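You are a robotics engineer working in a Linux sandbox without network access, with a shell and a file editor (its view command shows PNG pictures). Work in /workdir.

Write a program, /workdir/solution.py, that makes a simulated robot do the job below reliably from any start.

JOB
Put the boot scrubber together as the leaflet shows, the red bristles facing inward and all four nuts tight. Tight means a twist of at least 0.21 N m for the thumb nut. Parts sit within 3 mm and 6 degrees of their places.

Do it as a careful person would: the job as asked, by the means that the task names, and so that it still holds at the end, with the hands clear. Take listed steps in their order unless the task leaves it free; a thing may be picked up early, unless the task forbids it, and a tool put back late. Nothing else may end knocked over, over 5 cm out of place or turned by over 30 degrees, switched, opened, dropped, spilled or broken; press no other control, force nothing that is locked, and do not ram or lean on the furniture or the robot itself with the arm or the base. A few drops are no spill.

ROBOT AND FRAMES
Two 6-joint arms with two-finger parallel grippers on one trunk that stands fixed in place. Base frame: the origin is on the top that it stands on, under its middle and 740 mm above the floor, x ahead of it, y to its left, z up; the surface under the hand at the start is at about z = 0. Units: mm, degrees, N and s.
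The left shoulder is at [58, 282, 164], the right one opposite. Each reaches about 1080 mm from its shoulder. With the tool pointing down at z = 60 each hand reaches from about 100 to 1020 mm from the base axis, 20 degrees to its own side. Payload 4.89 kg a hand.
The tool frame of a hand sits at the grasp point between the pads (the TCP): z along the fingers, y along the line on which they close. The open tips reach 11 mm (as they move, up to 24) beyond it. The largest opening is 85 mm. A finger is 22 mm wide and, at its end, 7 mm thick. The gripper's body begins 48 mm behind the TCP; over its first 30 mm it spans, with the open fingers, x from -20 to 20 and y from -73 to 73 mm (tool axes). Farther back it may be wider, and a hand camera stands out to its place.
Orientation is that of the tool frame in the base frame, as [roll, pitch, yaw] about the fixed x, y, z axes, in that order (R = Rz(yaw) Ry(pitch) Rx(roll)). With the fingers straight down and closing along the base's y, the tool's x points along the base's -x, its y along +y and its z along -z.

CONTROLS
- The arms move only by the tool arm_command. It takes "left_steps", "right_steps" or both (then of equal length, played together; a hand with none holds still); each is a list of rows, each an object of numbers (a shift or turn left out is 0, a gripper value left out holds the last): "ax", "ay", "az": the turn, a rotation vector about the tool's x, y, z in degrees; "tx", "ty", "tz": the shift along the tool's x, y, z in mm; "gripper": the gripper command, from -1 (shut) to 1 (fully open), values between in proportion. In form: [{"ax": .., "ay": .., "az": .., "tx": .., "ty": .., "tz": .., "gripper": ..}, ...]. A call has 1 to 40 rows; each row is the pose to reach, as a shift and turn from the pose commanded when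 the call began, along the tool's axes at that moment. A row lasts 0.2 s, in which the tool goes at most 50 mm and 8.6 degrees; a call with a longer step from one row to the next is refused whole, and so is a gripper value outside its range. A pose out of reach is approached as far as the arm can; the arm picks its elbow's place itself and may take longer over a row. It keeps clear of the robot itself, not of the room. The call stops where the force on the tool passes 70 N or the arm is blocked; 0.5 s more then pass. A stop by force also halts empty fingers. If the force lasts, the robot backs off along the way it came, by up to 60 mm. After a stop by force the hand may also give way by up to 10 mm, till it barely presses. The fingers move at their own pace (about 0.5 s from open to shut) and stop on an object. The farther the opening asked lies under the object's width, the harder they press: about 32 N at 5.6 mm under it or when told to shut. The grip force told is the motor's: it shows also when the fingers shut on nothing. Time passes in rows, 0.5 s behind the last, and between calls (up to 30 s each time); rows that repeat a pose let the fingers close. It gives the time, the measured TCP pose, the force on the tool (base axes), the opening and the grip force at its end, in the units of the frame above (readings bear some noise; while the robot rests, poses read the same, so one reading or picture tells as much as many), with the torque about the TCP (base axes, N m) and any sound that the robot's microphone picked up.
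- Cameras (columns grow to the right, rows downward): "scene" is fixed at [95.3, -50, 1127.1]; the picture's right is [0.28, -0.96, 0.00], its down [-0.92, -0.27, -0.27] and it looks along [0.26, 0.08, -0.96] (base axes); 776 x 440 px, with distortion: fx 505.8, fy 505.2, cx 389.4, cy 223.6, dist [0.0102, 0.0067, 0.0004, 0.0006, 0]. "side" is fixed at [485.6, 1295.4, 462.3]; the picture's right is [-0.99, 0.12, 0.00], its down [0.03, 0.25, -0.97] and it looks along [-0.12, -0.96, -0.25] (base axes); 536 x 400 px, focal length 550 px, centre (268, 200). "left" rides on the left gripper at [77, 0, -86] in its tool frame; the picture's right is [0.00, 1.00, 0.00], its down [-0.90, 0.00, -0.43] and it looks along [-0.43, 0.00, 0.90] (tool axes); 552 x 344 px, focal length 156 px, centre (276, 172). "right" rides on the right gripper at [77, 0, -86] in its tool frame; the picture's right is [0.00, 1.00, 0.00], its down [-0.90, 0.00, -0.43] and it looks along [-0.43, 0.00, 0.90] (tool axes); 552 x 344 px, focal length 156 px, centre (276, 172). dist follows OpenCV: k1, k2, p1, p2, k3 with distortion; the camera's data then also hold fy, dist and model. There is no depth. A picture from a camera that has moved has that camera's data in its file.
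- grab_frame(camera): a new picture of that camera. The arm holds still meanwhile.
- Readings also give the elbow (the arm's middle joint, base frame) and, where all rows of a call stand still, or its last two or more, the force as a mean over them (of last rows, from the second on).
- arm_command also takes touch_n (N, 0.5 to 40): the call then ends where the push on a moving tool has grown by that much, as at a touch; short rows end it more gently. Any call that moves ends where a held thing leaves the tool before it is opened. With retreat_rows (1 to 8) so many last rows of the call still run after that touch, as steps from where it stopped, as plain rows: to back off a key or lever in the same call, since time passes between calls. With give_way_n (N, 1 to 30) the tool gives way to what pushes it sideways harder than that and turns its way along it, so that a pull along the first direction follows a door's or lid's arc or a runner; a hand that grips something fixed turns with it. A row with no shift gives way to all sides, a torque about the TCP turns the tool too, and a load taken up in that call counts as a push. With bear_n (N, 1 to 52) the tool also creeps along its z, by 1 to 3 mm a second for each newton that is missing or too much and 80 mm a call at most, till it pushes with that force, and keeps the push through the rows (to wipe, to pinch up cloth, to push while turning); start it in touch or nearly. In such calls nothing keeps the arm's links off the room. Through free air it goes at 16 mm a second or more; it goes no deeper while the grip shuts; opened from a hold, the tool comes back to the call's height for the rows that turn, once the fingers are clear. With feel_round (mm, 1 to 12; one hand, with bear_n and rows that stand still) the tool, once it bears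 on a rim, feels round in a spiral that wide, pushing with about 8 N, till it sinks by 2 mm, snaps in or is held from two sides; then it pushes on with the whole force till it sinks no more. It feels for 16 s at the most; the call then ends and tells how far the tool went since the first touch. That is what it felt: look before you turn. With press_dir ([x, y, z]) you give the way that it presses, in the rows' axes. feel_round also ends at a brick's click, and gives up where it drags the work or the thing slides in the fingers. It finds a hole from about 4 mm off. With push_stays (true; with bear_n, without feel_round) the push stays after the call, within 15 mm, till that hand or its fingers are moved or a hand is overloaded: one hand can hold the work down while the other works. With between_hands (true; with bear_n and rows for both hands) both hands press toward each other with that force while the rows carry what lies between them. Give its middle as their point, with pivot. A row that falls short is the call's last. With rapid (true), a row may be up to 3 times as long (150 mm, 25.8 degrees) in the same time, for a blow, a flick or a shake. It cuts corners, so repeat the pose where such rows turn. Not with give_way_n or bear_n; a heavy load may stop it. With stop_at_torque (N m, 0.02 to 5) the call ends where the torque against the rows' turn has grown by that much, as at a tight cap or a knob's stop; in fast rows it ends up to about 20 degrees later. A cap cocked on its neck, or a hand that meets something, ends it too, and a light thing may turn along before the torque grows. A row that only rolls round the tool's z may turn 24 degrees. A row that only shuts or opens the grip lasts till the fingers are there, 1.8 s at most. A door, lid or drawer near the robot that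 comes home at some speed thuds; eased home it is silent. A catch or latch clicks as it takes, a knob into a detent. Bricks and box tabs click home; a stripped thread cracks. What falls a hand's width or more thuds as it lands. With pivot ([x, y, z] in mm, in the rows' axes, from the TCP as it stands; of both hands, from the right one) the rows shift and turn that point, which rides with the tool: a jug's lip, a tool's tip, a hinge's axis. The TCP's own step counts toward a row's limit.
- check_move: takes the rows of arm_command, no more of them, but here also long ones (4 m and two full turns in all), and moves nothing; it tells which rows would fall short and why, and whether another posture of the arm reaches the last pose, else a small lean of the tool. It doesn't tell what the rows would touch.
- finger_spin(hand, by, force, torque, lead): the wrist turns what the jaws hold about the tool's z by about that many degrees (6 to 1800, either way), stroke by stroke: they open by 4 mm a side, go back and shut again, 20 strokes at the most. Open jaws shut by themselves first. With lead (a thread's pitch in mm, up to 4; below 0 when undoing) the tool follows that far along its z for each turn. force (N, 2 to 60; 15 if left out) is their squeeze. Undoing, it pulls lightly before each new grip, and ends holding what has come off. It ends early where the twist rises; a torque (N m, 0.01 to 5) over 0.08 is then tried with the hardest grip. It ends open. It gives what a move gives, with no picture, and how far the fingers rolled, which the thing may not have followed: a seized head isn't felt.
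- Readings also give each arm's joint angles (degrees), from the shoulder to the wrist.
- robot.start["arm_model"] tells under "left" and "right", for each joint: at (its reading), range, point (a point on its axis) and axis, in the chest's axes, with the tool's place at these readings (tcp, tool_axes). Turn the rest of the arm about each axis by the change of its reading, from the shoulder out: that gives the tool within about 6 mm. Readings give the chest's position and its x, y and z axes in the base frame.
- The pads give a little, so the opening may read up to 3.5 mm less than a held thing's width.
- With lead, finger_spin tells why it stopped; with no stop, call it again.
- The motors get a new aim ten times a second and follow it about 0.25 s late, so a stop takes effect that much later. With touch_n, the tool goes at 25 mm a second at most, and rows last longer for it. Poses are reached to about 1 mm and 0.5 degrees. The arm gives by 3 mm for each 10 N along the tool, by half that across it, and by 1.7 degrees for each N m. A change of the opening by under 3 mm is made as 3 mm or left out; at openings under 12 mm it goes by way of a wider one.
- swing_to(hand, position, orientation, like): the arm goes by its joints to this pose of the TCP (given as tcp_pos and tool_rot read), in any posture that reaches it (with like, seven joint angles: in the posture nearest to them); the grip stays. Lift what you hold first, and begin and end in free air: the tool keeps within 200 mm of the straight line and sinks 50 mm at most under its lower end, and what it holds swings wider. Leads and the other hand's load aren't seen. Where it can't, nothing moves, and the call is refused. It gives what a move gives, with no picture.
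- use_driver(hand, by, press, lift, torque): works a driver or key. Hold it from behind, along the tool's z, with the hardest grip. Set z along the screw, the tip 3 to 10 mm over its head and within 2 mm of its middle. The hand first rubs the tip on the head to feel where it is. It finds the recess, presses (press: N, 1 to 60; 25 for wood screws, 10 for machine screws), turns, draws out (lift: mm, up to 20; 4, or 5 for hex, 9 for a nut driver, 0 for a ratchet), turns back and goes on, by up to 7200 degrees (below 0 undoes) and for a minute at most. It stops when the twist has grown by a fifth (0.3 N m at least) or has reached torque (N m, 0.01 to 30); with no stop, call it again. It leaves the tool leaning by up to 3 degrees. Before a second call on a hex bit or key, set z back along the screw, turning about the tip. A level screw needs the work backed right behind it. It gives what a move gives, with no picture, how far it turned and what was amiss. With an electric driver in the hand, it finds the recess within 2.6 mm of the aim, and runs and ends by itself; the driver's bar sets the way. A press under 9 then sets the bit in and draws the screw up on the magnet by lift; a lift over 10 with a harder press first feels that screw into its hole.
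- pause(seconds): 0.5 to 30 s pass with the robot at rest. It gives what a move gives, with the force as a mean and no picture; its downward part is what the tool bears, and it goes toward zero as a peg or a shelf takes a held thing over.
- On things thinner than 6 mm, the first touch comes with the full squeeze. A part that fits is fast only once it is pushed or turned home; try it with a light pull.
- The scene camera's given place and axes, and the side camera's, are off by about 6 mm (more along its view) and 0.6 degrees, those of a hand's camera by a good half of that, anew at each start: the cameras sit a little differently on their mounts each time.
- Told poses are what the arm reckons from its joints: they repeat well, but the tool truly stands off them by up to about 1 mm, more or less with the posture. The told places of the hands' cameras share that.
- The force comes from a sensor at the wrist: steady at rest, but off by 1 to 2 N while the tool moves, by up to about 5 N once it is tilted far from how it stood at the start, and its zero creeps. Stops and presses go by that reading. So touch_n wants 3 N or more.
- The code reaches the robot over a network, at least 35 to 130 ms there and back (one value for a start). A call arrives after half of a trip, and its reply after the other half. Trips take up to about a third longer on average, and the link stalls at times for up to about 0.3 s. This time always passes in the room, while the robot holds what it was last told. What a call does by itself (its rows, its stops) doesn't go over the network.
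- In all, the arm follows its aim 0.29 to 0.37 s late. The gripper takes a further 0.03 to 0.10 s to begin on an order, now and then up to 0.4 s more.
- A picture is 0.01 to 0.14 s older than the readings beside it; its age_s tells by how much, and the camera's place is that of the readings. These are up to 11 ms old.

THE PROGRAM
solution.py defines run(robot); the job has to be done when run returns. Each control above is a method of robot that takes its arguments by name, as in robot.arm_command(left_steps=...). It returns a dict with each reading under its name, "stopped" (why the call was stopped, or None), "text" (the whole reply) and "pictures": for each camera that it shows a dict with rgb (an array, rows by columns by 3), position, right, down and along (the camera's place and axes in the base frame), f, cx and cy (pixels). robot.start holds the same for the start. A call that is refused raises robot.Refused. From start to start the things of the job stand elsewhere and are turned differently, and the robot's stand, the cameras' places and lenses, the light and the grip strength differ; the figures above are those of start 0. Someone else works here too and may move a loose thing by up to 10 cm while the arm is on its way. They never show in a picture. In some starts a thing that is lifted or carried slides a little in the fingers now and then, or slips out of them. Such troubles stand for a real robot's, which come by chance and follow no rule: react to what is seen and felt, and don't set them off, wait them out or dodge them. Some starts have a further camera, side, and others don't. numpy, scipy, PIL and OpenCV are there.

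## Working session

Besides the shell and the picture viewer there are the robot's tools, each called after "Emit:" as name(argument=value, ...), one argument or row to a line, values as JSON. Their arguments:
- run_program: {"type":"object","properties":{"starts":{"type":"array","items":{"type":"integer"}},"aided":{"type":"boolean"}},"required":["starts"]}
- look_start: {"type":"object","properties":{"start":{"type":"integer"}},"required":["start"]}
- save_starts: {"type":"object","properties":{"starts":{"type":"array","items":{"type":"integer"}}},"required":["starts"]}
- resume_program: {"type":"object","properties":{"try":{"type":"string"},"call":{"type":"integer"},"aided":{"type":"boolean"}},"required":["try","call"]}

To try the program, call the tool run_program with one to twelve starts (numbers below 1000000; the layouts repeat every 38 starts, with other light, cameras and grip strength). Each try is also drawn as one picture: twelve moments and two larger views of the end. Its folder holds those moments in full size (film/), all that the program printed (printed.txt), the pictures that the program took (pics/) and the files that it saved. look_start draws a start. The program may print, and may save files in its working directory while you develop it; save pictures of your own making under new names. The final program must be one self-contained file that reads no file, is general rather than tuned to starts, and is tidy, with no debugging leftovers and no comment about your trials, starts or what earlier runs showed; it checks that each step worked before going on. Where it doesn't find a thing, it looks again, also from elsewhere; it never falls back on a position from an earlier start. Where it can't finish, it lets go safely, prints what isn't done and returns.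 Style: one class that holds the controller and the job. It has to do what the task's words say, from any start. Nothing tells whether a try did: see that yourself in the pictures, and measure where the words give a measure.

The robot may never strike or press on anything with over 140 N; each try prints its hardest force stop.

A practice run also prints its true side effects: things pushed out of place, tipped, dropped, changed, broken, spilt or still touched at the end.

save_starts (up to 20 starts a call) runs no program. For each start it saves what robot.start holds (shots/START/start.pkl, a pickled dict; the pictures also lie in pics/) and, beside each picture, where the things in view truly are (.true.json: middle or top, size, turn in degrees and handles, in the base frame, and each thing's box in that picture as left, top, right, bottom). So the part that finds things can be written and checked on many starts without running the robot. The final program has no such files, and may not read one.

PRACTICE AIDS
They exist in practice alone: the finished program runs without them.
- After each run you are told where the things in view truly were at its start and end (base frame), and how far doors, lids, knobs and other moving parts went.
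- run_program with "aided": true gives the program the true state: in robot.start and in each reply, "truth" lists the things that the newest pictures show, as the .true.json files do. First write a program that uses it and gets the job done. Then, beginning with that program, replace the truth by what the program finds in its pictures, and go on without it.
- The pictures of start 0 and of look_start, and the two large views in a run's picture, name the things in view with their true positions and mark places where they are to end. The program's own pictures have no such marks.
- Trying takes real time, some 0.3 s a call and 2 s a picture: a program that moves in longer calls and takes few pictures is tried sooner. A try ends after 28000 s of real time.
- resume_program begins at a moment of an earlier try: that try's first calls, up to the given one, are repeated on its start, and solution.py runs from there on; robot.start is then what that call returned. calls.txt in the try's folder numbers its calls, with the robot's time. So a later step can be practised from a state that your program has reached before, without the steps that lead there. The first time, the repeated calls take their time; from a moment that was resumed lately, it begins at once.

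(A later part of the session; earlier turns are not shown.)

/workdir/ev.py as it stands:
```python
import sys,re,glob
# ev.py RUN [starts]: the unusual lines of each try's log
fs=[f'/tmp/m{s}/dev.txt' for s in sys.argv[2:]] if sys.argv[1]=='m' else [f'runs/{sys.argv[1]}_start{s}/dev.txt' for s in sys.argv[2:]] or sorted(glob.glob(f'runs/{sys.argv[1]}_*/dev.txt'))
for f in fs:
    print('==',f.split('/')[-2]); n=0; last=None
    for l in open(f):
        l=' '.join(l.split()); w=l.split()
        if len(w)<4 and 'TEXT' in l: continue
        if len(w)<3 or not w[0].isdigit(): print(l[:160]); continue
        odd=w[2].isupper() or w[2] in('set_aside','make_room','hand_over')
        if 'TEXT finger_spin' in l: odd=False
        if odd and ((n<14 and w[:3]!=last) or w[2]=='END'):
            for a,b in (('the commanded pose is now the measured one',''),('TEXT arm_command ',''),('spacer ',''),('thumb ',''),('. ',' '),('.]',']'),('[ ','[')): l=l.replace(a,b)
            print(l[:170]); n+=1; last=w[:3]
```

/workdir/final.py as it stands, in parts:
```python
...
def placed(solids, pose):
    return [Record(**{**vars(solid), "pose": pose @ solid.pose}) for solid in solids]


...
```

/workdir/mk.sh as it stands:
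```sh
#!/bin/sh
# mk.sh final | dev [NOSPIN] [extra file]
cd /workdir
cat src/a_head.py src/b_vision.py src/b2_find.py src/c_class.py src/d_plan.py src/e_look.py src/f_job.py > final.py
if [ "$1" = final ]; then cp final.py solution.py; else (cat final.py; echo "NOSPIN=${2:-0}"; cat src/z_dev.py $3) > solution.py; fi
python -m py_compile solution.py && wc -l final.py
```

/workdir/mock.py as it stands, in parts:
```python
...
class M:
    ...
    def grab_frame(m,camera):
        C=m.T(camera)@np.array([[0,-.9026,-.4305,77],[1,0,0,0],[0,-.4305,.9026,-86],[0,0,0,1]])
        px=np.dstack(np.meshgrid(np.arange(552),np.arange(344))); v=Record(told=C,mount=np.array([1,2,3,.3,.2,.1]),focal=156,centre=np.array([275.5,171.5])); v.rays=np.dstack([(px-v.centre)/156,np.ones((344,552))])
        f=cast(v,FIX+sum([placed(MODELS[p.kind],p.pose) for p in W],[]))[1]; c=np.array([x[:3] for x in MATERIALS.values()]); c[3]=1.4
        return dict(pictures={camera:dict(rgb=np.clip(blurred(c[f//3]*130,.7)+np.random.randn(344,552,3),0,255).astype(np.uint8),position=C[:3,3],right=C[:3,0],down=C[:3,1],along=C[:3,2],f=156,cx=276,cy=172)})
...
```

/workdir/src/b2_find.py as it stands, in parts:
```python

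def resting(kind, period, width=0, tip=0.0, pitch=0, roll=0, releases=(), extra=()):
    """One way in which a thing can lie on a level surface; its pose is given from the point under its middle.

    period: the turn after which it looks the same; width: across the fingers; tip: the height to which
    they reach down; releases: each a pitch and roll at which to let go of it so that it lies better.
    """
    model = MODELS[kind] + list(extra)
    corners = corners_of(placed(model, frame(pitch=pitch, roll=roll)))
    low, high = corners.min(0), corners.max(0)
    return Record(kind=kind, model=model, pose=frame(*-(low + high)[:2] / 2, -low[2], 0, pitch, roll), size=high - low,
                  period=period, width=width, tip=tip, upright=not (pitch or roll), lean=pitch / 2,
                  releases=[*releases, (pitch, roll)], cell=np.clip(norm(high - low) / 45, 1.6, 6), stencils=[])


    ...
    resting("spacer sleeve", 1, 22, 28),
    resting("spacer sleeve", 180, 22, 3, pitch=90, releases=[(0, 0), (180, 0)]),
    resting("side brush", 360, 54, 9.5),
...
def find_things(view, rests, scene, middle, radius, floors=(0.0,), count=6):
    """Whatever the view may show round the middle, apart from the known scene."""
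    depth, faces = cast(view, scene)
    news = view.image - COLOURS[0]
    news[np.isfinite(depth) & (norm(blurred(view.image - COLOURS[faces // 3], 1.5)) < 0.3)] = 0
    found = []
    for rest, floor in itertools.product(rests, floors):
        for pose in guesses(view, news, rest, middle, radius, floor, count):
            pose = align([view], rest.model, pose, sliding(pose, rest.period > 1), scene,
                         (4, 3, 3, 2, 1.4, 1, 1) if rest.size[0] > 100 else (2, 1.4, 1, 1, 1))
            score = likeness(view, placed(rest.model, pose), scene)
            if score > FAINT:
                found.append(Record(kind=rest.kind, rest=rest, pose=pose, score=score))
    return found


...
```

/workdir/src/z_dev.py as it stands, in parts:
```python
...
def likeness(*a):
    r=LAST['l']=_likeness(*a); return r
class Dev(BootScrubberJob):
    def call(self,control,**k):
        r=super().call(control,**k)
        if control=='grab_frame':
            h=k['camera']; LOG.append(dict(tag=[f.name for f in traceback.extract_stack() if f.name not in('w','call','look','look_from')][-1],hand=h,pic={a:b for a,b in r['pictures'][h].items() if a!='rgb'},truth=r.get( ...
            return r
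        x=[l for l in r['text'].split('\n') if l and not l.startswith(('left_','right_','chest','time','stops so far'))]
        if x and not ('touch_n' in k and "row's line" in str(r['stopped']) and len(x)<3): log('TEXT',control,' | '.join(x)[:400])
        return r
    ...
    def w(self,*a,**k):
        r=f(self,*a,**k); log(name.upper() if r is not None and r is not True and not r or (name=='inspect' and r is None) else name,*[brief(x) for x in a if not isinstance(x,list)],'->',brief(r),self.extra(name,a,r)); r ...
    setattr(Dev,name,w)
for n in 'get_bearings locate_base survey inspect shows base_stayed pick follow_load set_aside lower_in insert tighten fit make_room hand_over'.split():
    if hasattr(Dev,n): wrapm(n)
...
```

View /workdir/v/a.png

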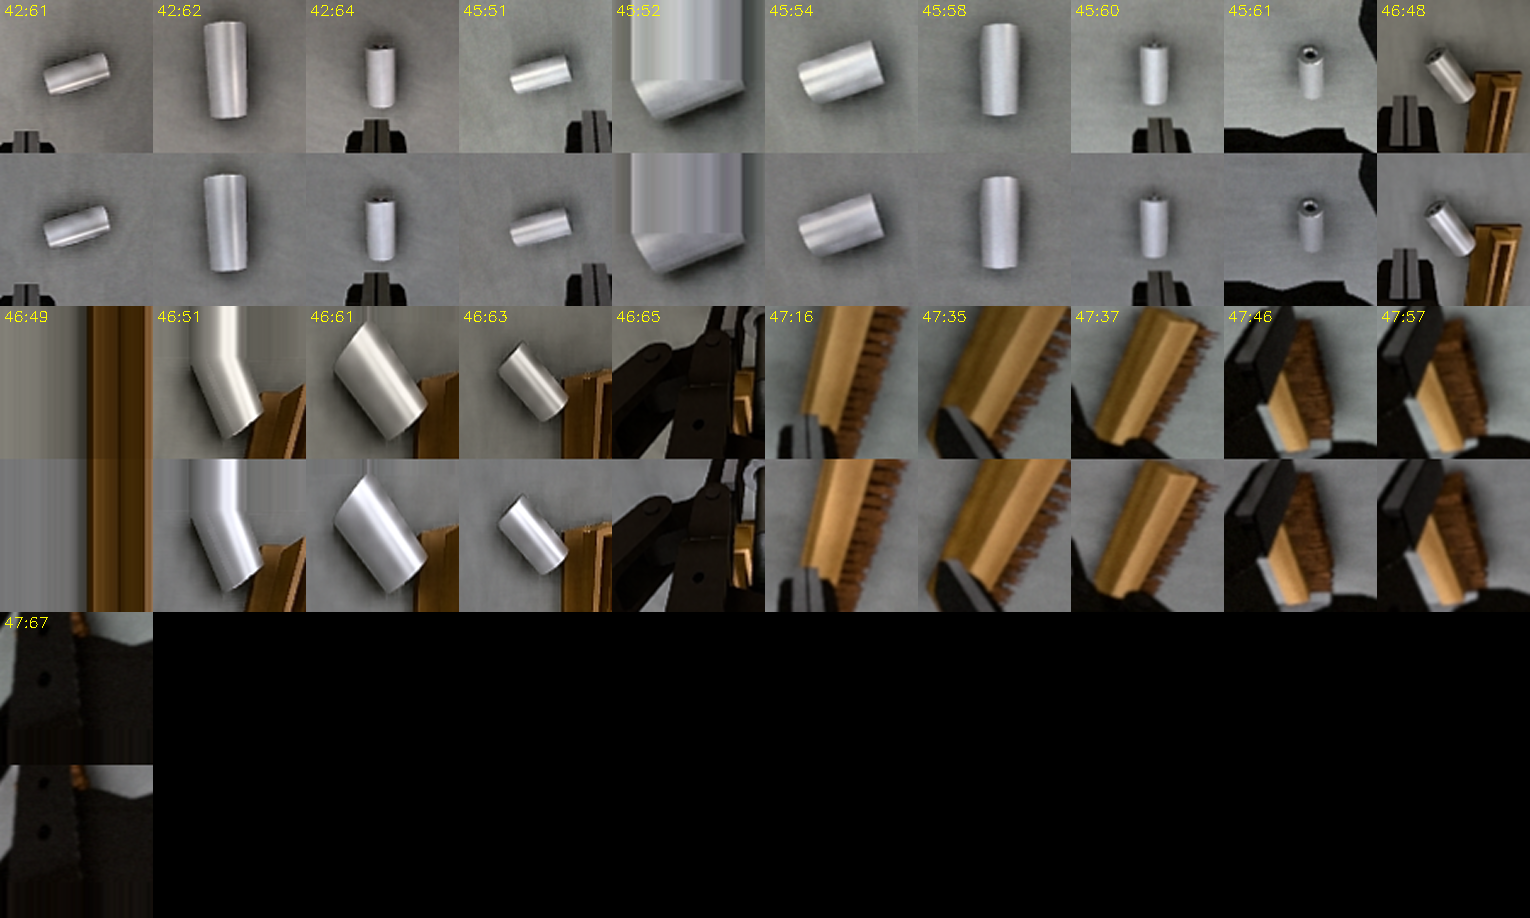

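```bash
cd /workdir && python - <<'E'
s=open('src/b2_find.py').read()
s=s.replace("releases=(), extra=()):","releases=(), extra=(), glint=0.0):")
s=s.replace("""at which to let go of it so that it lies better.
""","""at which to let go of it so that it lies better;
    glint: the share of its look that is reflections, which the model doesn't draw.
""")
s=s.replace("lean=pitch / 2,","lean=pitch / 2, glint=glint,")
s=s.replace('resting("spacer sleeve", 180, 22, 3, pitch=90, releases=[(0, 0), (180, 0)])','resting("spacer sleeve", 180, 22, 3, pitch=90, releases=[(0, 0), (180, 0)], glint=0.2)')
s=s.replace("score = likeness(view, placed(rest.model, pose), scene)\n","score = likeness(view, placed(rest.model, pose), scene) / (1 - rest.glint)\n")
open('src/b2_find.py','w').write(s)
E
sed -i 's/c\[3\]=1.4/c[3:5]=1.6/' mock.py; ./mk.sh dev 0; (timeout 560 python mock.py 4 2:1 8:6 & timeout 560 python mock.py 6 1:2 10:6 15:8 19:11; wait); python ev.py m 4 6; ./mk.sh dev 1
```

```text
1201 final.py
== m4
28 92 SHORT [0 0 -25 0 -0 0] [312 347 104 -22 0 -0]
28 92 INSERT left (0 -58 16.00 0) -> False
33 114 set_aside left -> True
42 156 set_aside left -> True
55 206 SHORT [0 0 -25 0 -0 0] [155 110 122 -90 0 0]
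55 206 INSERT left (100 -58 16.00 0) -> False
60 233 set_aside left -> True
99 430 set_aside right -> True
108 474 set_aside right -> True
117 517 set_aside right -> True
122 543 END 14 cpu 140
== m6
23 69 SHORT [0 0 -25 0 -0 0] [283 201 104 -81 0 0]
23 69 INSERT left (0 58 16.00 0) -> False
28 94 set_aside left -> True
32 115 set_aside left -> True
65 273 SHORT [-0 0 -25 0 -0 0] [361 391 122 90 0 0]
65 273 INSERT left (-100 58 16.00 0) -> False
70 294 set_aside left -> True
79 337 set_aside left -> True
87 373 SHORT [0 0 -25 0 0 0] [470 -502 100 -16 0 -0]
87 373 INSERT right (87 0 62 90) -> False
90 376 SHOWS right <> [481.6 -504.6 27 171 ] 3.50 True -> False d 4.6 like 0.62
90 376 PICK right <sid8 [484 -487 27] 171 0.96> (87 0 62 90) True -> False [484 -487 112 -9 -0 0] w 54.0 direct None
97 407 SHOWS right <> [482.9 -504.8 27 171 ] 3.50 True -> False d 5.6 like 0.62
97 407 PICK right <sid8 [486 -487 27] 171 0.96> (-87 0 62 -90) True -> False [486 -487 112 -9 -0 0] w 54.0 direct None
138 601 END 14 cpu 178
1201 final.py
```

Emit:
run_program(
  starts=[38,40,41,42,43,45,46,47],
  aided=true,
)

```text
start 38: the program ran to its end; ended at 219 s after 192 calls; force stops 0; side effects: none; picture: runs/010_start38/film.png
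truly, at the start (base frame, mm): boot scrubber base middle [392.0, -10.0, 57.0], turned -83.0 degrees; sole brush middle [181.0, 128.0, 23.0], turned -109.0 degrees; sole brush middle [636.0, 327.0, 23.0], turned 155.0 degrees; sole brush middle [320.0, 425.0, 23.0], turned 118.0 degrees; mud plate middle [365.0, 242.0, 32.0], turned -63.0 degrees; side brush middle [427.0, -208.0, 18.0], turned -80.0 degrees; side brush middle [408.0, -324.0, 18.0], turned -68.0 degrees; spacer sleeve middle [543.0, 217.0, 23.0], turned 104.0 degrees; spacer sleeve middle [474.0, 272.0, 23.0], turned -42.0 degrees; spacer sleeve middle [414.0, 354.0, 23.0], turned -66.0 degrees; spacer sleeve middle [255.0, 257.0, 23.0], turned -134.0 degrees; thumb nut middle [87.0, -144.0, 10.0], turned 69.0 degrees; thumb nut middle [576.0, -391.0, 10.0], turned 50.0 degrees; thumb nut middle [283.0, -205.0, 10.0], turned -177.0 degrees; thumb nut middle [303.0, -463.0, 10.0], turned -107.0 degrees; leaflet middle [645.0, -96.0, 133.0], turned -88.0 degrees
truly, at the end (base frame, mm): boot scrubber base middle [392.0, -10.0, 57.0], turned -83.0 degrees; sole brush middle [181.0, 128.0, 23.0], turned -109.0 degrees; sole brush middle [170.0, -51.0, 23.0], turned -120.0 degrees; sole brush middle [320.0, 425.0, 23.0], turned 118.0 degrees; mud plate middle [365.0, 242.0, 32.0], turned -63.0 degrees; side brush middle [427.0, -208.0, 18.0], turned -80.0 degrees; side brush middle [408.0, -324.0, 18.0], turned -68.0 degrees; spacer sleeve middle [543.0, 217.0, 23.0], turned 104.0 degrees; spacer sleeve middle [474.0, 272.0, 23.0], turned -42.0 degrees; spacer sleeve middle [414.0, 354.0, 23.0], turned -66.0 degrees; spacer sleeve middle [255.0, 257.0, 23.0], turned -134.0 degrees; thumb nut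 middle [87.0, -144.0, 10.0], turned 69.0 degrees; thumb nut middle [576.0, -391.0, 10.0], turned 50.0 degrees; thumb nut middle [283.0, -205.0, 10.0], turned -177.0 degrees; thumb nut middle [303.0, -463.0, 10.0], turned -107.0 degrees
Stopped: the base could not be measured. Not fitted: 3 x sole brush, 1 x mud plate, 4 x spacer sleeve, 2 x side brush, 4 x thumb nut.

start 40: the program ran to its end; ended at 207 s after 198 calls; force stops 0; side effects: none; picture: runs/010_start40/film.png
truly, at the start (base frame, mm): boot scrubber base middle [402.0, 194.0, 57.0], turned -95.0 degrees; sole brush middle [275.0, 435.0, 23.0], turned -90.0 degrees; sole brush middle [131.0, 576.0, 23.0], turned 153.0 degrees; sole brush middle [377.0, 379.0, 23.0], turned -170.0 degrees; mud plate middle [489.0, 454.0, 32.0], turned -90.0 degrees; side brush middle [383.0, 1.0, 18.0], turned -89.0 degrees; side brush middle [376.0, -86.0, 18.0], turned -78.0 degrees; spacer sleeve middle [559.0, 541.0, 23.0], turned 167.0 degrees; spacer sleeve middle [354.0, 517.0, 23.0], turned 143.0 degrees; spacer sleeve middle [357.0, 565.0, 23.0], turned 107.0 degrees; spacer sleeve middle [167.0, 352.0, 23.0], turned -69.0 degrees; thumb nut middle [169.0, 66.0, 10.0], turned 53.0 degrees; thumb nut middle [372.0, -220.0, 10.0], turned -162.0 degrees; thumb nut middle [543.0, -143.0, 10.0], turned 63.0 degrees; thumb nut middle [180.0, -72.0, 10.0], turned -173.0 degrees; leaflet middle [639.0, 110.0, 133.0], turned -90.0 degrees
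truly, at the end (base frame, mm): boot scrubber base middle [402.0, 194.0, 57.0], turned -95.0 degrees; sole brush middle [275.0, 435.0, 23.0], turned -90.0 degrees; sole brush middle [131.0, 576.0, 23.0], turned 153.0 degrees; sole brush middle [495.0, -275.0, 23.0], turned -90.0 degrees; mud plate middle [489.0, 454.0, 32.0], turned -90.0 degrees; side brush middle [383.0, 1.0, 18.0], turned -89.0 degrees; side brush middle [376.0, -86.0, 18.0], turned -78.0 degrees; spacer sleeve middle [559.0, 541.0, 23.0], turned 167.0 degrees; spacer sleeve middle [354.0, 517.0, 23.0], turned 143.0 degrees; spacer sleeve middle [357.0, 565.0, 23.0], turned 107.0 degrees; spacer sleeve middle [167.0, 352.0, 23.0], turned -69.0 degrees; thumb nut middle [169.0, 66.0, 10.0], turned 53.0 degrees; thumb nut middle [372.0, -220.0, 10.0], turned -162.0 degrees; thumb nut middle [543.0, -143.0, 10.0], turned 63.0 degrees; thumb nut middle [180.0, -72.0, 10.0], turned -173.0 degrees
Stopped: the base could not be measured. Not fitted: 3 x sole brush, 1 x mud plate, 4 x spacer sleeve, 2 x side brush, 4 x thumb nut.

start 41: the program ran to its end; ended at 1092 s after 924 calls; force stops 0; side effects: none; picture: runs/010_start41/film.png
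truly, at the start (base frame, mm): boot scrubber base middle [367.0, -91.0, 57.0], turned 92.0 degrees; sole brush middle [549.0, 310.0, 23.0], turned 30.0 degrees; sole brush middle [376.0, 144.0, 23.0], turned -177.0 degrees; sole brush middle [241.0, 371.0, 23.0], turned 174.0 degrees; mud plate middle [490.0, 135.0, 32.0], turned -90.0 degrees; side brush middle [429.0, -298.0, 18.0], turned -87.0 degrees; side brush middle [437.0, -381.0, 18.0], turned 83.0 degrees; spacer sleeve middle [148.0, 83.0, 23.0], turned -54.0 degrees; spacer sleeve middle [211.0, -10.0, 23.0], turned 139.0 degrees; spacer sleeve middle [249.0, 141.0, 23.0], turned -90.0 degrees; spacer sleeve middle [335.0, 302.0, 23.0], turned -87.0 degrees; thumb nut middle [194.0, -420.0, 10.0], turned -91.0 degrees; thumb nut middle [489.0, -558.0, 10.0], turned 44.0 degrees; thumb nut middle [246.0, -560.0, 10.0], turned 86.0 degrees; thumb nut middle [473.0, -488.0, 10.0], turned -3.0 degrees; slotted holder middle [490.0, 135.0, 12.0], turned -90.0 degrees
truly, at the end (base frame, mm): boot scrubber base middle [367.0, -91.0, 57.0], turned 92.0 degrees; sole brush middle [405.0, -91.0, 39.0], turned 92.0 degrees; sole brush middle [288.0, -94.0, 39.0], turned -88.0 degrees; sole brush middle [346.0, -92.0, 39.0], turned 91.0 degrees; mud plate middle [452.0, -90.0, 42.0], turned -88.0 degrees; side brush middle [395.0, -350.0, 18.0], turned -90.0 degrees; side brush middle [344.0, -5.0, 80.0], turned -88.0 degrees; spacer sleeve middle [286.0, 6.0, 39.0], turned -54.0 degrees; spacer sleeve middle [408.0, -190.0, 39.0], turned 142.0 degrees; spacer sleeve middle [402.0, 9.0, 39.0], turned -88.0 degrees; spacer sleeve middle [291.0, -194.0, 39.0], turned -82.0 degrees; thumb nut middle [194.0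, -420.0, 10.0], turned -91.0 degrees; thumb nut middle [489.0, -558.0, 10.0], turned 44.0 degrees; thumb nut middle [246.0, -560.0, 10.0], turned 86.0 degrees; thumb nut middle [473.0, -488.0, 10.0], turned -3.0 degrees
Stopped: a side brush would not go into its place. Not fitted: 1 x side brush, 4 x thumb nut.

start 42: the program ran to its end; ended at 212 s after 314 calls; force stops 0; side effects: none; picture: runs/010_start42/film.png
truly, at the start (base frame, mm): boot scrubber base middle [221.0, -109.0, 57.0], turned -90.0 degrees; sole brush middle [208.0, 173.0, 23.0], turned -90.0 degrees; sole brush middle [110.0, 271.0, 23.0], turned -134.0 degrees; sole brush middle [312.0, 347.0, 23.0], turned -22.0 degrees; mud plate middle [423.0, 140.0, 32.0], turned -76.0 degrees; side brush middle [330.0, -298.0, 18.0], turned -90.0 degrees; side brush middle [324.0, -421.0, 18.0], turned 78.0 degrees; spacer sleeve middle [236.0, 76.0, 23.0], turned 122.0 degrees; spacer sleeve middle [401.0, 264.0, 23.0], turned 179.0 degrees; spacer sleeve middle [155.0, 110.0, 23.0], turned 46.0 degrees; spacer sleeve middle [271.0, 230.0, 23.0], turned 167.0 degrees; thumb nut middle [19.0, -289.0, 10.0], turned 152.0 degrees; thumb nut middle [89.0, -281.0, 10.0], turned 144.0 degrees; thumb nut middle [229.0, -575.0, 10.0], turned 174.0 degrees; thumb nut middle [336.0, -509.0, 10.0], turned 29.0 degrees; leaflet middle [526.0, -192.0, 133.0], turned -90.0 degrees
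truly, at the end (base frame, mm): boot scrubber base middle [221.0, -109.0, 57.0], turned -90.0 degrees; sole brush middle [237.0, -147.0, 48.0], turned 125.0 degrees; sole brush middle [110.0, 271.0, 23.0], turned -134.0 degrees; sole brush middle [312.0, 347.0, 23.0], turned -22.0 degrees; mud plate middle [423.0, 140.0, 32.0], turned -76.0 degrees; side brush middle [330.0, -298.0, 18.0], turned -90.0 degrees; side brush middle [324.0, -421.0, 18.0], turned 78.0 degrees; spacer sleeve middle [236.0, 76.0, 23.0], turned 122.0 degrees; spacer sleeve middle [401.0, 264.0, 23.0], turned 179.0 degrees; spacer sleeve middle [155.0, 110.0, 23.0], turned 46.0 degrees; spacer sleeve middle [271.0, 230.0, 23.0], turned 167.0 degrees; thumb nut middle [19.0, -289.0, 10.0], turned 152.0 degrees; thumb nut middle [89.0, -281.0, 10.0], turned 144.0 degrees; thumb nut middle [229.0, -575.0, 10.0], turned 174.0 degrees; thumb nut middle [336.0, -509.0, 10.0], turned 29.0 degrees
Stopped: the base could not be measured. Not fitted: 3 x sole brush, 1 x mud plate, 4 x spacer sleeve, 2 x side brush, 4 x thumb nut.

start 43: the program ran to its end; ended at 786 s after 663 calls; force stops 0; side effects: none; picture: runs/010_start43/film.png
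truly, at the start (base frame, mm): boot scrubber base middle [361.0, 192.0, 57.0], turned -84.0 degrees; sole brush middle [318.0, 533.0, 23.0], turned -91.0 degrees; sole brush middle [417.0, 463.0, 23.0], turned 92.0 degrees; sole brush middle [261.0, 668.0, 23.0], turned -169.0 degrees; mud plate middle [486.0, 478.0, 32.0], turned -98.0 degrees; side brush middle [386.0, 12.0, 18.0], turned -91.0 degrees; side brush middle [374.0, -94.0, 18.0], turned -92.0 degrees; spacer sleeve middle [560.0, 421.0, 23.0], turned -1.0 degrees; spacer sleeve middle [365.0, 712.0, 23.0], turned -91.0 degrees; spacer sleeve middle [226.0, 441.0, 23.0], turned -156.0 degrees; spacer sleeve middle [584.0, 555.0, 23.0], turned 155.0 degrees; thumb nut middle [130.0, -57.0, 10.0], turned 144.0 degrees; thumb nut middle [493.0, -119.0, 10.0], turned -10.0 degrees; thumb nut middle [231.0, -127.0, 10.0], turned -142.0 degrees; thumb nut middle [130.0, 90.0, 10.0], turned -97.0 degrees; leaflet middle [646.0, 152.0, 133.0], turned -88.0 degrees
truly, at the end (base frame, mm): boot scrubber base middle [361.0, 192.0, 57.0], turned -85.0 degrees; sole brush middle [440.0, 200.0, 39.0], turned -85.0 degrees; sole brush middle [382.0, 194.0, 39.0], turned 95.0 degrees; sole brush middle [324.0, 189.0, 39.0], turned -84.0 degrees; mud plate middle [276.0, 185.0, 42.0], turned -84.0 degrees; side brush middle [390.0, 108.0, 80.0], turned 95.0 degrees; side brush middle [374.0, 281.0, 80.0], turned -85.0 degrees; spacer sleeve middle [333.0, 90.0, 39.0], turned 5.0 degrees; spacer sleeve middle [449.0, 100.0, 39.0], turned -86.0 degrees; spacer sleeve middle [315.0, 288.0, 39.0], turned -77.0 degrees; spacer sleeve middle [430.0, 299.0, 39.0], turned 162.0 degrees; thumb nut middle [449.0, 100.0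, 115.0], turned 148.0 degrees; thumb nut middle [430.0, 299.0, 115.0], turned -6.0 degrees; thumb nut middle [314.0, 288.0, 115.0], turned -137.0 degrees; thumb nut middle [333.0, 89.0, 115.0], turned -93.0 degrees

start 45: the program ran to its end; ended at 842 s after 679 calls; force stops 0; side effects: none; picture: runs/010_start45/film.png
truly, at the start (base frame, mm): boot scrubber base middle [391.0, -105.0, 57.0], turned -96.0 degrees; sole brush middle [224.0, 153.0, 23.0], turned -10.0 degrees; sole brush middle [388.0, 180.0, 23.0], turned -90.0 degrees; sole brush middle [206.0, 323.0, 23.0], turned -74.0 degrees; mud plate middle [573.0, 139.0, 32.0], turned -59.0 degrees; side brush middle [403.0, -296.0, 18.0], turned -91.0 degrees; side brush middle [417.0, -382.0, 18.0], turned -99.0 degrees; spacer sleeve middle [290.0, 226.0, 23.0], turned 30.0 degrees; spacer sleeve middle [274.0, 346.0, 23.0], turned -119.0 degrees; spacer sleeve middle [476.0, 397.0, 23.0], turned -114.0 degrees; spacer sleeve middle [484.0, 273.0, 23.0], turned 127.0 degrees; thumb nut middle [157.0, -189.0, 10.0], turned -109.0 degrees; thumb nut middle [253.0, -390.0, 10.0], turned -7.0 degrees; thumb nut middle [304.0, -509.0, 10.0], turned 9.0 degrees; thumb nut middle [426.0, -497.0, 10.0], turned 124.0 degrees; leaflet middle [636.0, -195.0, 133.0], turned -91.0 degrees
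truly, at the end (base frame, mm): boot scrubber base middle [391.0, -106.0, 57.0], turned -96.0 degrees; sole brush middle [469.0, -114.0, 39.0], turned -96.0 degrees; sole brush middle [353.0, -101.0, 39.0], turned -97.0 degrees; sole brush middle [411.0, -108.0, 39.0], turned -96.0 degrees; mud plate middle [306.0, -96.0, 42.0], turned -96.0 degrees; side brush middle [401.0, -194.0, 80.0], turned 84.0 degrees; side brush middle [419.0, -22.0, 80.0], turned -96.0 degrees; spacer sleeve middle [480.0, -15.0, 39.0], turned 17.0 degrees; spacer sleeve middle [365.0, -2.0, 39.0], turned -126.0 degrees; spacer sleeve middle [342.0, -202.0, 39.0], turned -119.0 degrees; spacer sleeve middle [458.0, -214.0, 39.0], turned 120.0 degrees; thumb nut middle [479.0, -15.0, 115.0], turned -120.0 degrees; thumb nut middle [364.0, -2.0, 115.0], turned -16.0 degrees; thumb nut middle [458.0, -213.0, 115.0], turned 3.0 degrees; thumb nut middle [343.0, -201.0, 115.0], turned 124.0 degrees

start 46: the program ran to its end; ended at 685 s after 557 calls; force stops 6, the hardest at 125 N; side effects: none; picture: runs/010_start46/film.png
truly, at the start (base frame, mm): boot scrubber base middle [276.0, 6.0, 57.0], turned -94.0 degrees; sole brush middle [194.0, 199.0, 23.0], turned -5.0 degrees; sole brush middle [284.0, 425.0, 23.0], turned 3.0 degrees; sole brush middle [275.0, 284.0, 23.0], turned 23.0 degrees; mud plate middle [391.0, 283.0, 32.0], turned -90.0 degrees; side brush middle [56.0, -249.0, 18.0], turned 88.0 degrees; side brush middle [242.0, -247.0, 18.0], turned -70.0 degrees; spacer sleeve middle [470.0, 178.0, 23.0], turned -75.0 degrees; spacer sleeve middle [504.0, 353.0, 23.0], turned -164.0 degrees; spacer sleeve middle [30.0, 161.0, 23.0], turned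 -128.0 degrees; spacer sleeve middle [507.0, 278.0, 23.0], turned 79.0 degrees; thumb nut middle [181.0, -344.0, 10.0], turned -101.0 degrees; thumb nut middle [58.0, -106.0, 10.0], turned 68.0 degrees; thumb nut middle [310.0, -400.0, 10.0], turned -80.0 degrees; thumb nut middle [380.0, -303.0, 10.0], turned 151.0 degrees; leaflet middle [535.0, -163.0, 133.0], turned -89.0 degrees
truly, at the end (base frame, mm): boot scrubber base middle [276.0, 6.0, 57.0], turned -94.0 degrees; sole brush middle [238.0, 9.0, 39.0], turned -94.0 degrees; sole brush middle [297.0, 4.0, 39.0], turned 86.0 degrees; sole brush middle [354.0, 1.0, 39.0], turned 86.0 degrees; mud plate middle [191.0, 12.0, 42.0], turned -94.0 degrees; side brush middle [519.0, 83.0, 68.0], turned 23.0 degrees; side brush middle [291.0, -82.0, 80.0], turned 86.0 degrees; spacer sleeve middle [232.0, -91.0, 39.0], turned -72.0 degrees; spacer sleeve middle [348.0, -99.0, 39.0], turned -162.0 degrees; spacer sleeve middle [247.0, 108.0, 39.0], turned -125.0 degrees; spacer sleeve middle [363.0, 100.0, 39.0], turned -11.0 degrees; thumb nut middle [181.0, -344.0, 10.0], turned -101.0 degrees; thumb nut middle [58.0, -106.0, 10.0], turned 68.0 degrees; thumb nut middle [310.0, -400.0, 10.0], turned -80.0 degrees; thumb nut middle [331.0, -321.0, 13.0], turned -137.0 degrees
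Stopped: no side brush was found that can be taken. Not fitted: 1 x side brush, 4 x thumb nut.

start 47: the program ran to its end; ended at 646 s after 507 calls; force stops 0; side effects: none; picture: runs/010_start47/film.png
truly, at the start (base frame, mm): boot scrubber base middle [230.0, 1.0, 57.0], turned 13.0 degrees; sole brush middle [166.0, 199.0, 23.0], turned -20.0 degrees; sole brush middle [514.0, 394.0, 23.0], turned -168.0 degrees; sole brush middle [316.0, 223.0, 23.0], turned -97.0 degrees; mud plate middle [390.0, 235.0, 32.0], turned -90.0 degrees; side brush middle [315.0, -193.0, 18.0], turned -91.0 degrees; side brush middle [328.0, -281.0, 18.0], turned -79.0 degrees; spacer sleeve middle [177.0, 419.0, 23.0], turned 58.0 degrees; spacer sleeve middle [243.0, 291.0, 23.0], turned -70.0 degrees; spacer sleeve middle [276.0, 384.0, 23.0], turned 84.0 degrees; spacer sleeve middle [483.0, 304.0, 23.0], turned 178.0 degrees; thumb nut middle [139.0, -208.0, 10.0], turned -155.0 degrees; thumb nut middle [229.0, -425.0, 10.0], turned 129.0 degrees; thumb nut middle [458.0, -342.0, 10.0], turned 13.0 degrees; thumb nut middle [77.0, -195.0, 10.0], turned 89.0 degrees; leaflet middle [535.0, -52.0, 133.0], turned -87.0 degrees
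truly, at the end (base frame, mm): boot scrubber base middle [230.0, 1.0, 57.0], turned 13.0 degrees; sole brush middle [225.0, 21.0, 39.0], turned 13.0 degrees; sole brush middle [212.0, 77.0, 39.0], turned -167.0 degrees; sole brush middle [238.0, -36.0, 39.0], turned -167.0 degrees; mud plate middle [250.0, -83.0, 42.0], turned -167.0 degrees; side brush middle [299.0, -134.0, 18.0], turned -79.0 degrees; side brush middle [310.0, 41.0, 80.0], turned -167.0 degrees; spacer sleeve middle [141.0, -58.0, 39.0], turned 51.0 degrees; spacer sleeve middle [115.0, 56.0, 39.0], turned -70.0 degrees; spacer sleeve middle [310.0, 100.0, 39.0], turned 81.0 degrees; spacer sleeve middle [336.0, -13.0, 39.0], turned 168.0 degrees; thumb nut middle [139.0, -208.0, 10.0], turned -155.0 degrees; thumb nut middle [229.0, -425.0, 10.0], turned 129.0 degrees; thumb nut middle [458.0, -342.0, 10.0], turned 13.0 degrees; thumb nut middle [77.0, -195.0, 10.0], turned 89.0 degrees
Stopped: no side brush was found that can be taken. Not fitted: 1 x side brush, 4 x thumb nut.
```

```bash
cd /workdir && python ev.py 010 38 40 41 42 43 45 | cut -c1-150; grep -h locate_base runs/010*/dev.txt | sed 's/.*-> None//' | cut -c1-90 | head -24
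```

```text
== 010_start38
0 10 left joints allow a turn about the tool's z of: [80.0, -260.0]
0 13 right joints allow a turn about the tool's z of: [320.0, -20.0]
1 17 right joints allow a turn about the tool's z of: [280.0, -70.0]
2 20 right joints allow a turn about the tool's z of: [230.0, -110.0]
3 23 right joints allow a turn about the tool's z of: [230.0, -120.0]
4 27 right joints allow a turn about the tool's z of: [230.0, -110.0]
5 32 right joints allow a turn about the tool's z of: [150.0, -190.0]
6 35 right joints allow a turn about the tool's z of: [130.0, -210.0]
7 39 right joints allow a turn about the tool's z of: [50.0, -290.0]
8 41 NOWAY right [413 -27 190 -83 -0 0] [449 -106 153 187 0 0] 2
8 44 right joints allow a turn about the tool's z of: [10.0, -340.0]
9 45 NOWAY right [455 -122 153 -143 0 -0] [425 93 153 187 0 0] 2
9 51 right joints allow a turn about the tool's z of: [30.0, -310.0]
10 68 right joints allow a turn about the tool's z of: [150.0, -200.0]
32 219 END 0 cpu 60
== 010_start40
0 8 right joints allow a turn about the tool's z of: [320.0, -20.0]
1 12 right joints allow a turn about the tool's z of: [280.0, -70.0]
2 15 right joints allow a turn about the tool's z of: [230.0, -110.0]
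3 19 right joints allow a turn about the tool's z of: [210.0, -130.0]
4 24 right joints allow a turn about the tool's z of: [300.0, -40.0]
5 27 right joints allow a turn about the tool's z of: [290.0, -50.0]
6 31 right joints allow a turn about the tool's z of: [210.0, -140.0]
7 36 right joints allow a turn about the tool's z of: [120.0, -220.0]
8 39 right joints allow a turn about the tool's z of: [110.0, -230.0]
9 43 right joints allow a turn about the tool's z of: [30.0, -310.0]
10 60 right joints allow a turn about the tool's z of: [140.0, -210.0]
10 63 right joints allow a turn about the tool's z of: [260.0, -80.0]
10 66 left joints allow a turn about the tool's z of: [20.0, -320.0]
11 69 left joints allow a turn about the tool's z of: [70.0, -280.0]
32 206 END 0 cpu 55
== 010_start41
0 9 left joints allow a turn about the tool's z of: [80.0, -260.0]
0 13 right joints allow a turn about the tool's z of: [320.0, -20.0]
1 16 right joints allow a turn about the tool's z of: [280.0, -70.0]
2 20 right joints allow a turn about the tool's z of: [230.0, -110.0]
3 22 right joints allow a turn about the tool's z of: [230.0, -110.0]
4 26 right joints allow a turn about the tool's z of: [230.0, -110.0]
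5 31 right joints allow a turn about the tool's z of: [130.0, -210.0]
6 34 right joints allow a turn about the tool's z of: [150.0, -190.0]
7 39 right joints allow a turn about the tool's z of: [50.0, -290.0]
8 40 NOWAY right [346 -110 190 -88 -0 -0] [368 9 153 182 0 0] 2
8 46 right joints allow a turn about the tool's z of: [30.0, -310.0]
9 49 right joints allow a turn about the tool's z of: [10.0, -330.0]
10 67 right joints allow a turn about the tool's z of: [260.0, -80.0]
10 71 left joints allow a turn about the tool's z of: [20.0, -320.0]
129 1091 END 9 cpu 253
== 010_start42
0 8 left joints allow a turn about the tool's z of: [140.0, -210.0]
0 11 left joints allow a turn about the tool's z of: [80.0, -260.0]
0 14 right joints allow a turn about the tool's z of: [320.0, -20.0]
1 18 right joints allow a turn about the tool's z of: [280.0, -70.0]
2 21 right joints allow a turn about the tool's z of: [230.0, -110.0]
3 25 right joints allow a turn about the tool's z of: [220.0, -120.0]
4 28 right joints allow a turn about the tool's z of: [220.0, -120.0]
5 34 right joints allow a turn about the tool's z of: [150.0, -190.0]
6 37 right joints allow a turn about the tool's z of: [120.0, -220.0]
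7 41 right joints allow a turn about the tool's z of: [50.0, -300.0]
8 43 NOWAY right [237 -127 191 -90 -0 0] [264 -209 153 181 0 0] 2
8 46 right joints allow a turn about the tool's z of: [10.0, -340.0]
9 47 NOWAY right [269 -225 153 -149 -0 0] [262 -9 153 181 0 0] 2
9 52 right joints allow a turn about the tool's z of: [20.0, -320.0]
29 211 END 0 cpu 58
== 010_start43
0 8 left joints allow a turn about the tool's z of: [80.0, -260.0]
0 12 right joints allow a turn about the tool's z of: [320.0, -20.0]
1 15 right joints allow a turn about the tool's z of: [280.0, -70.0]
2 19 right joints allow a turn about the tool's z of: [230.0, -110.0]
3 23 right joints allow a turn about the tool's z of: [210.0, -130.0]
4 26 right joints allow a turn about the tool's z of: [210.0, -130.0]
5 31 right joints allow a turn about the tool's z of: [130.0, -210.0]
6 34 right joints allow a turn about the tool's z of: [120.0, -220.0]
7 39 right joints allow a turn about the tool's z of: [40.0, -310.0]
8 40 NOWAY right [386 182 190 -84 -0 -0] [420 101 153 186 0 0] 2
8 46 right joints allow a turn about the tool's z of: [30.0, -310.0]
9 47 NOWAY right [446 72 153 -99 -0 0] [400 300 153 186 0 0] 2
9 69 right joints allow a turn about the tool's z of: [150.0, -200.0]
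9 72 right joints allow a turn about the tool's z of: [260.0, -80.0]
102 785 END 14 cpu 150
== 010_start45
0 10 left joints allow a turn about the tool's z of: [80.0, -260.0]
0 13 right joints allow a turn about the tool's z of: [320.0, -20.0]
1 17 right joints allow a turn about the tool's z of: [280.0, -70.0]
2 20 right joints allow a turn about the tool's z of: [230.0, -110.0]
3 23 right joints allow a turn about the tool's z of: [240.0, -110.0]
4 29 right joints allow a turn about the tool's z of: [330.0, -10.0]
5 32 right joints allow a turn about the tool's z of: [310.0, -30.0]
6 36 right joints allow a turn about the tool's z of: [230.0, -110.0]
7 41 right joints allow a turn about the tool's z of: [150.0, -190.0]
8 44 right joints allow a turn about the tool's z of: [130.0, -210.0]
9 49 right joints allow a turn about the tool's z of: [50.0, -290.0]
10 64 right joints allow a turn about the tool's z of: [260.0, -80.0]
10 67 left joints allow a turn about the tool's z of: [20.0, -320.0]
11 71 left joints allow a turn about the tool's z of: [70.0, -280.0]
110 842 END 14 cpu 151
 [412.5  -7.8   0.  -83.2] mount [ 0.9  0.7  3.1  0.1 -0.2  0. ] like 0.59
 [412.5  -7.8   0.  -83.2] mount [ 0.6  2.5  1.  -0.2 -0.1  0.4] like 0.60
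 [422.2 192.3   0.  -95.2] mount [-1.3 -1.3 -9.4  0.2 -0.1 -0.2] like 0.62
 [421.8 192.8   0.  -95.1] mount [ 2.2 -0.9 -0.8 -0.1 -0.2 -0. ] like 0.59
 [346.2 -92.1   0.   91.7] mount [ 0.9 -0.6  1.9  0.1 -0.3 -0.3] like 0.71
 [346.5 -91.3   0.   91.6] mount [-3.2  3.9  0.6 -0.3  0.1  0.5] like 0.74
 [ 241.9 -109.2    0.   -89.9] mount [-4.7  1.2 -3.9 -0.2 -0.2  0.5] like 0.57
 [ 241.1 -109.     0.   -89.9] mount [ 1.6  1.5  1.2 -0.1 -0.2  0.2] like 0.70
 [381.6 194.5   0.  -84.3] mount [ 4.7 -2.9 -5.1  0.  -0.2 -0.4] like 0.42
 [381.7 193.9   0.  -84.5] mount [2.8 0.7 2.8 0.1 0.4 0. ] like 0.69
 [ 410.9 -109.3    0.   -96.2] mount [ 0.8 -2.6  1.4 -0.1 -0.  -0. ] like 0.66
 [ 411.5 -107.7    0.   -96.1] mount [-5.5  0.5 -3.5  0.  -0.2  0.2] like 0.35
 [297.3   4.    0.  -94.3] mount [-0.9  0.3  8.6 -0.2 -0.2  0.1] like 0.71
 [297.2   4.5   0.  -94.3] mount [ 0.6 -1.1 -2.4  0.1  0.2  0.1] like 0.48
 [226.   21.5   0.   13.1] mount [-2.   3.9  2.6 -0.1  0.1  0.1] like 0.77
 [225.9  21.2   0.   13.2] mount [-3.2 -2.5 -2.7  0.1 -0.3  0.3] like 0.76
```

```bash
cd /workdir && sed -i "s/if l and not l.startswith(('left_'/if l and 'joints allow' not in l and not l.startswith(('left_'/" src/z_dev.py && cat > ev.py <<'E'
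import sys,re,glob,os
# ev.py RUN [starts]: the unusual lines of each try's log; env N = most lines, FROM = first picture
fs=[f'/tmp/m{s}/dev.txt' for s in sys.argv[2:]] if sys.argv[1]=='m' else [f'runs/{sys.argv[1]}_start{s}/dev.txt' for s in sys.argv[2:]] or sorted(glob.glob(f'runs/{sys.argv[1]}_*/dev.txt'))
for f in fs:
    print('==',f.split('/')[-2]); n=0; last=None
    for l in open(f):
        l=re.sub(r"(left|right) joints allow[^\]]*\]|the commanded pose is now the measured one|TEXT arm_command|stopped in row|spacer |thumb ",lambda m:'TEXT' if 'TEXT' in m[0] else '',l)
        l=' '.join(l.split()); w=l.split()
        if len(w)<5 and 'TEXT' in l or "row's line" in l: continue
        if len(w)<3 or not w[0].isdigit(): print(l[:160]); continue
        odd=(w[2].isupper() or w[2] in('set_aside','make_room','hand_over') or os.environ.get('ALL')) and 'TEXT finger_spin' not in l and int(w[0])>=int(os.environ.get('FROM',0))
        if odd and ((n<int(os.environ.get('N',10)) and w[:3]!=last) or w[2]=='END'):
            l=re.sub(r'\(-?\d+ -?\d+ [\d.]+ -?\d+\)',lambda m:'('+','.join(m[0][1:].split()[:2])+')',l)
            for a,b in (('. ',' '),('.]',']'),('[ ','['),('-0 ','0 '),('-0]','0]'),(' 0 0]',']'),(' -> False',''),('right','R'),('left','L')): l=l.replace(a,b)
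            print(l[:int(os.environ.get('W',130))]); n+=1; last=w[:3]
E
FROM=21 N=7 python ev.py 010 41 42 43 45; FROM=21 N=12 python ev.py 010 46 47;  grep -ih base_stayed runs/010*/dev.txt | awk '{printf "%s/%s ",$(NF-2),$NF}'
```

```text
== 010_start41
24 170 TEXT | the L tool went since the first touch: [-1.5, -0.3, -4.4] | 3 (L hand): it sank and bears again, or is held from two
34 253 set_aside L -> True
67 513 NOWAY R [438 -382 100 -7] [343 -5 166 182] 2
67 513 INSERT R (87,0)
68 530 set_aside R -> True
76 599 TEXT | heard: thud | 2 (R hand): the held thing L the tool;
76 599 SHORT [0 0.1 -0.1 0 0.1 0 ] [429 -297 166 3]
129 1091 END 9 cpu 253
== 010_start42
24 160 BASE_STAYED L <> d 1.4 like 0.32
25 165 NOWAY L [241 -112 254 90] [267 -209 188 -180] 2
26 192 TEXT | heard: thud | 5 (L hand): the held thing L the tool;
26 192 SHORT [16.4 43.9 0.8 -39.8 0.1 0.4] [215 -209 188 0]
29 211 END 0 cpu 58
== 010_start43
23 163 TEXT | the L tool went since the first touch: [-0.1, 0.0, -5.6] | 3 (L hand): it sank and bears again, or is held from two 
28 202 TEXT | the L tool went since the first touch: [0.1, 0.6, -6.5] | 3 (L hand): it sank and bears again, or is held from two s
38 279 TEXT | the L tool went since the first touch: [-0.6, 1.3, 0.3] | 3 (L hand): it sank and bears again, or is held from two s
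59 445 set_aside L -> True
62 469 TEXT | heard: thud | 4 (L hand): the held thing L the tool;
62 469 SHORT [11.7 33.1 -0.3 -0.8 0.3 0.1] [315 288 188 20]
62 469 INSERT L (-100,-58)
102 785 END 14 cpu 150
== 010_start45
34 237 set_aside L -> True
43 310 TEXT | the L tool went since the first touch: [-1.3, 0.8, -0.1] | 3 (L hand): it sank and bears again, or is held from two 
59 437 TEXT | the L tool went since the first touch: [-1.4, 1.5, -60.5]
69 513 NOWAY R [416 -382 101 -9] [402 -196 166 174] 2
69 513 INSERT R (87,0)
70 533 set_aside R -> True
73 562 TEXT | 2 (R hand): the held thing L the tool;
110 842 END 14 cpu 151
== 010_start46
24 161 TEXT | the L tool went since the first touch: [-1.4, 1.1, 0.0] | 3 (L hand): it sank and bears again, or is held from two s
29 207 TEXT | the L tool went since the first touch: [-1.5, -1.0, -4.7] | 3 (L hand): it sank and bears again, or is held from two
34 246 set_aside L -> True
43 314 TEXT | the L tool went since the first touch: [-1.6, -1.0, -0.1] | 3 (L hand): it sank and bears again, or is held from two
58 416 TEXT | 2 (L hand): the held thing L the tool;
58 416 SHORT [-0.4 0 0.6 0 0 0 ] [507 278 122 90]
58 416 INSERT L (-100,58)
60 431 TEXT | the L wrist leant on something, up to 70 N | hardest press of base, trunk or arm so far: 69 N | 6 (L hand): the arm 
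60 431 SHORT [-21.4 -1 10.8 -0.4 15.2 0.1] [526 259 86 2 -40 0]
60 433 TEXT | hardest press of base, trunk or arm so far: 69 N
60 434 TEXT pause hardest press of base, trunk or arm so far: 69 N
61 435 TEXT | hardest press of base, trunk or arm so far: 69 N
86 684 END 9 cpu 132
== 010_start47
29 217 TEXT | the L tool went since the first touch: [0.2, 0.1, -2.2]
49 369 set_aside L -> True
58 439 set_aside L -> True
63 479 NOWAY L [115 56 113 -2] [254 421 185 0] 2
67 520 set_aside L -> True
75 594 TEXT | 8 (R hand): the held thing L the tool;
75 594 SHORT [0.8 -65.6 -0.7 21.3 0 -0.2] [311 43 166 -77]
75 594 INSERT R (87,0)
81 646 END 9 cpu 139
1.6/0.39 1.4/0.40 2.0/0.50 0.3/0.41 1.0/0.64 0.7/0.66 0.5/0.68 0.9/0.75 1.0/0.76 1.1/0.80 0.7/0.83 1.4/0.32 1.7/0.41 0.9/0.49 1.2/0.62 0.6/0.69 1.0/0.73 1.1/0.72 1.0/0.77 0.7/0.76 1.6/0.74 1.5/0.87 0.7/0.90 0.6/0.87 0.1/0.88 1.8/0.68 1.3/0.47 0.3/0.56 0.7/0.60 0.4/0.65 0.9/0.77 0.5/0.72 0.2/0.66 0.2/0.81 0.9/0.79 2.0/0.85 2.3/0.89 2.6/0.76 1.7/0.86 0.4/0.83 0.9/0.52 0.8/0.65 0.8/0.72 0.8/0.72 0.7/0.80 0.3/0.72 0.4/0.65 1.5/0.82 3.5/0.66 0.3/0.76 0.5/0.69 0.8/0.74 0.7/0.74 0.8/0.83 0.7/0.80 2.8/0.73 1.0/0.79 0.4/0.74 
```

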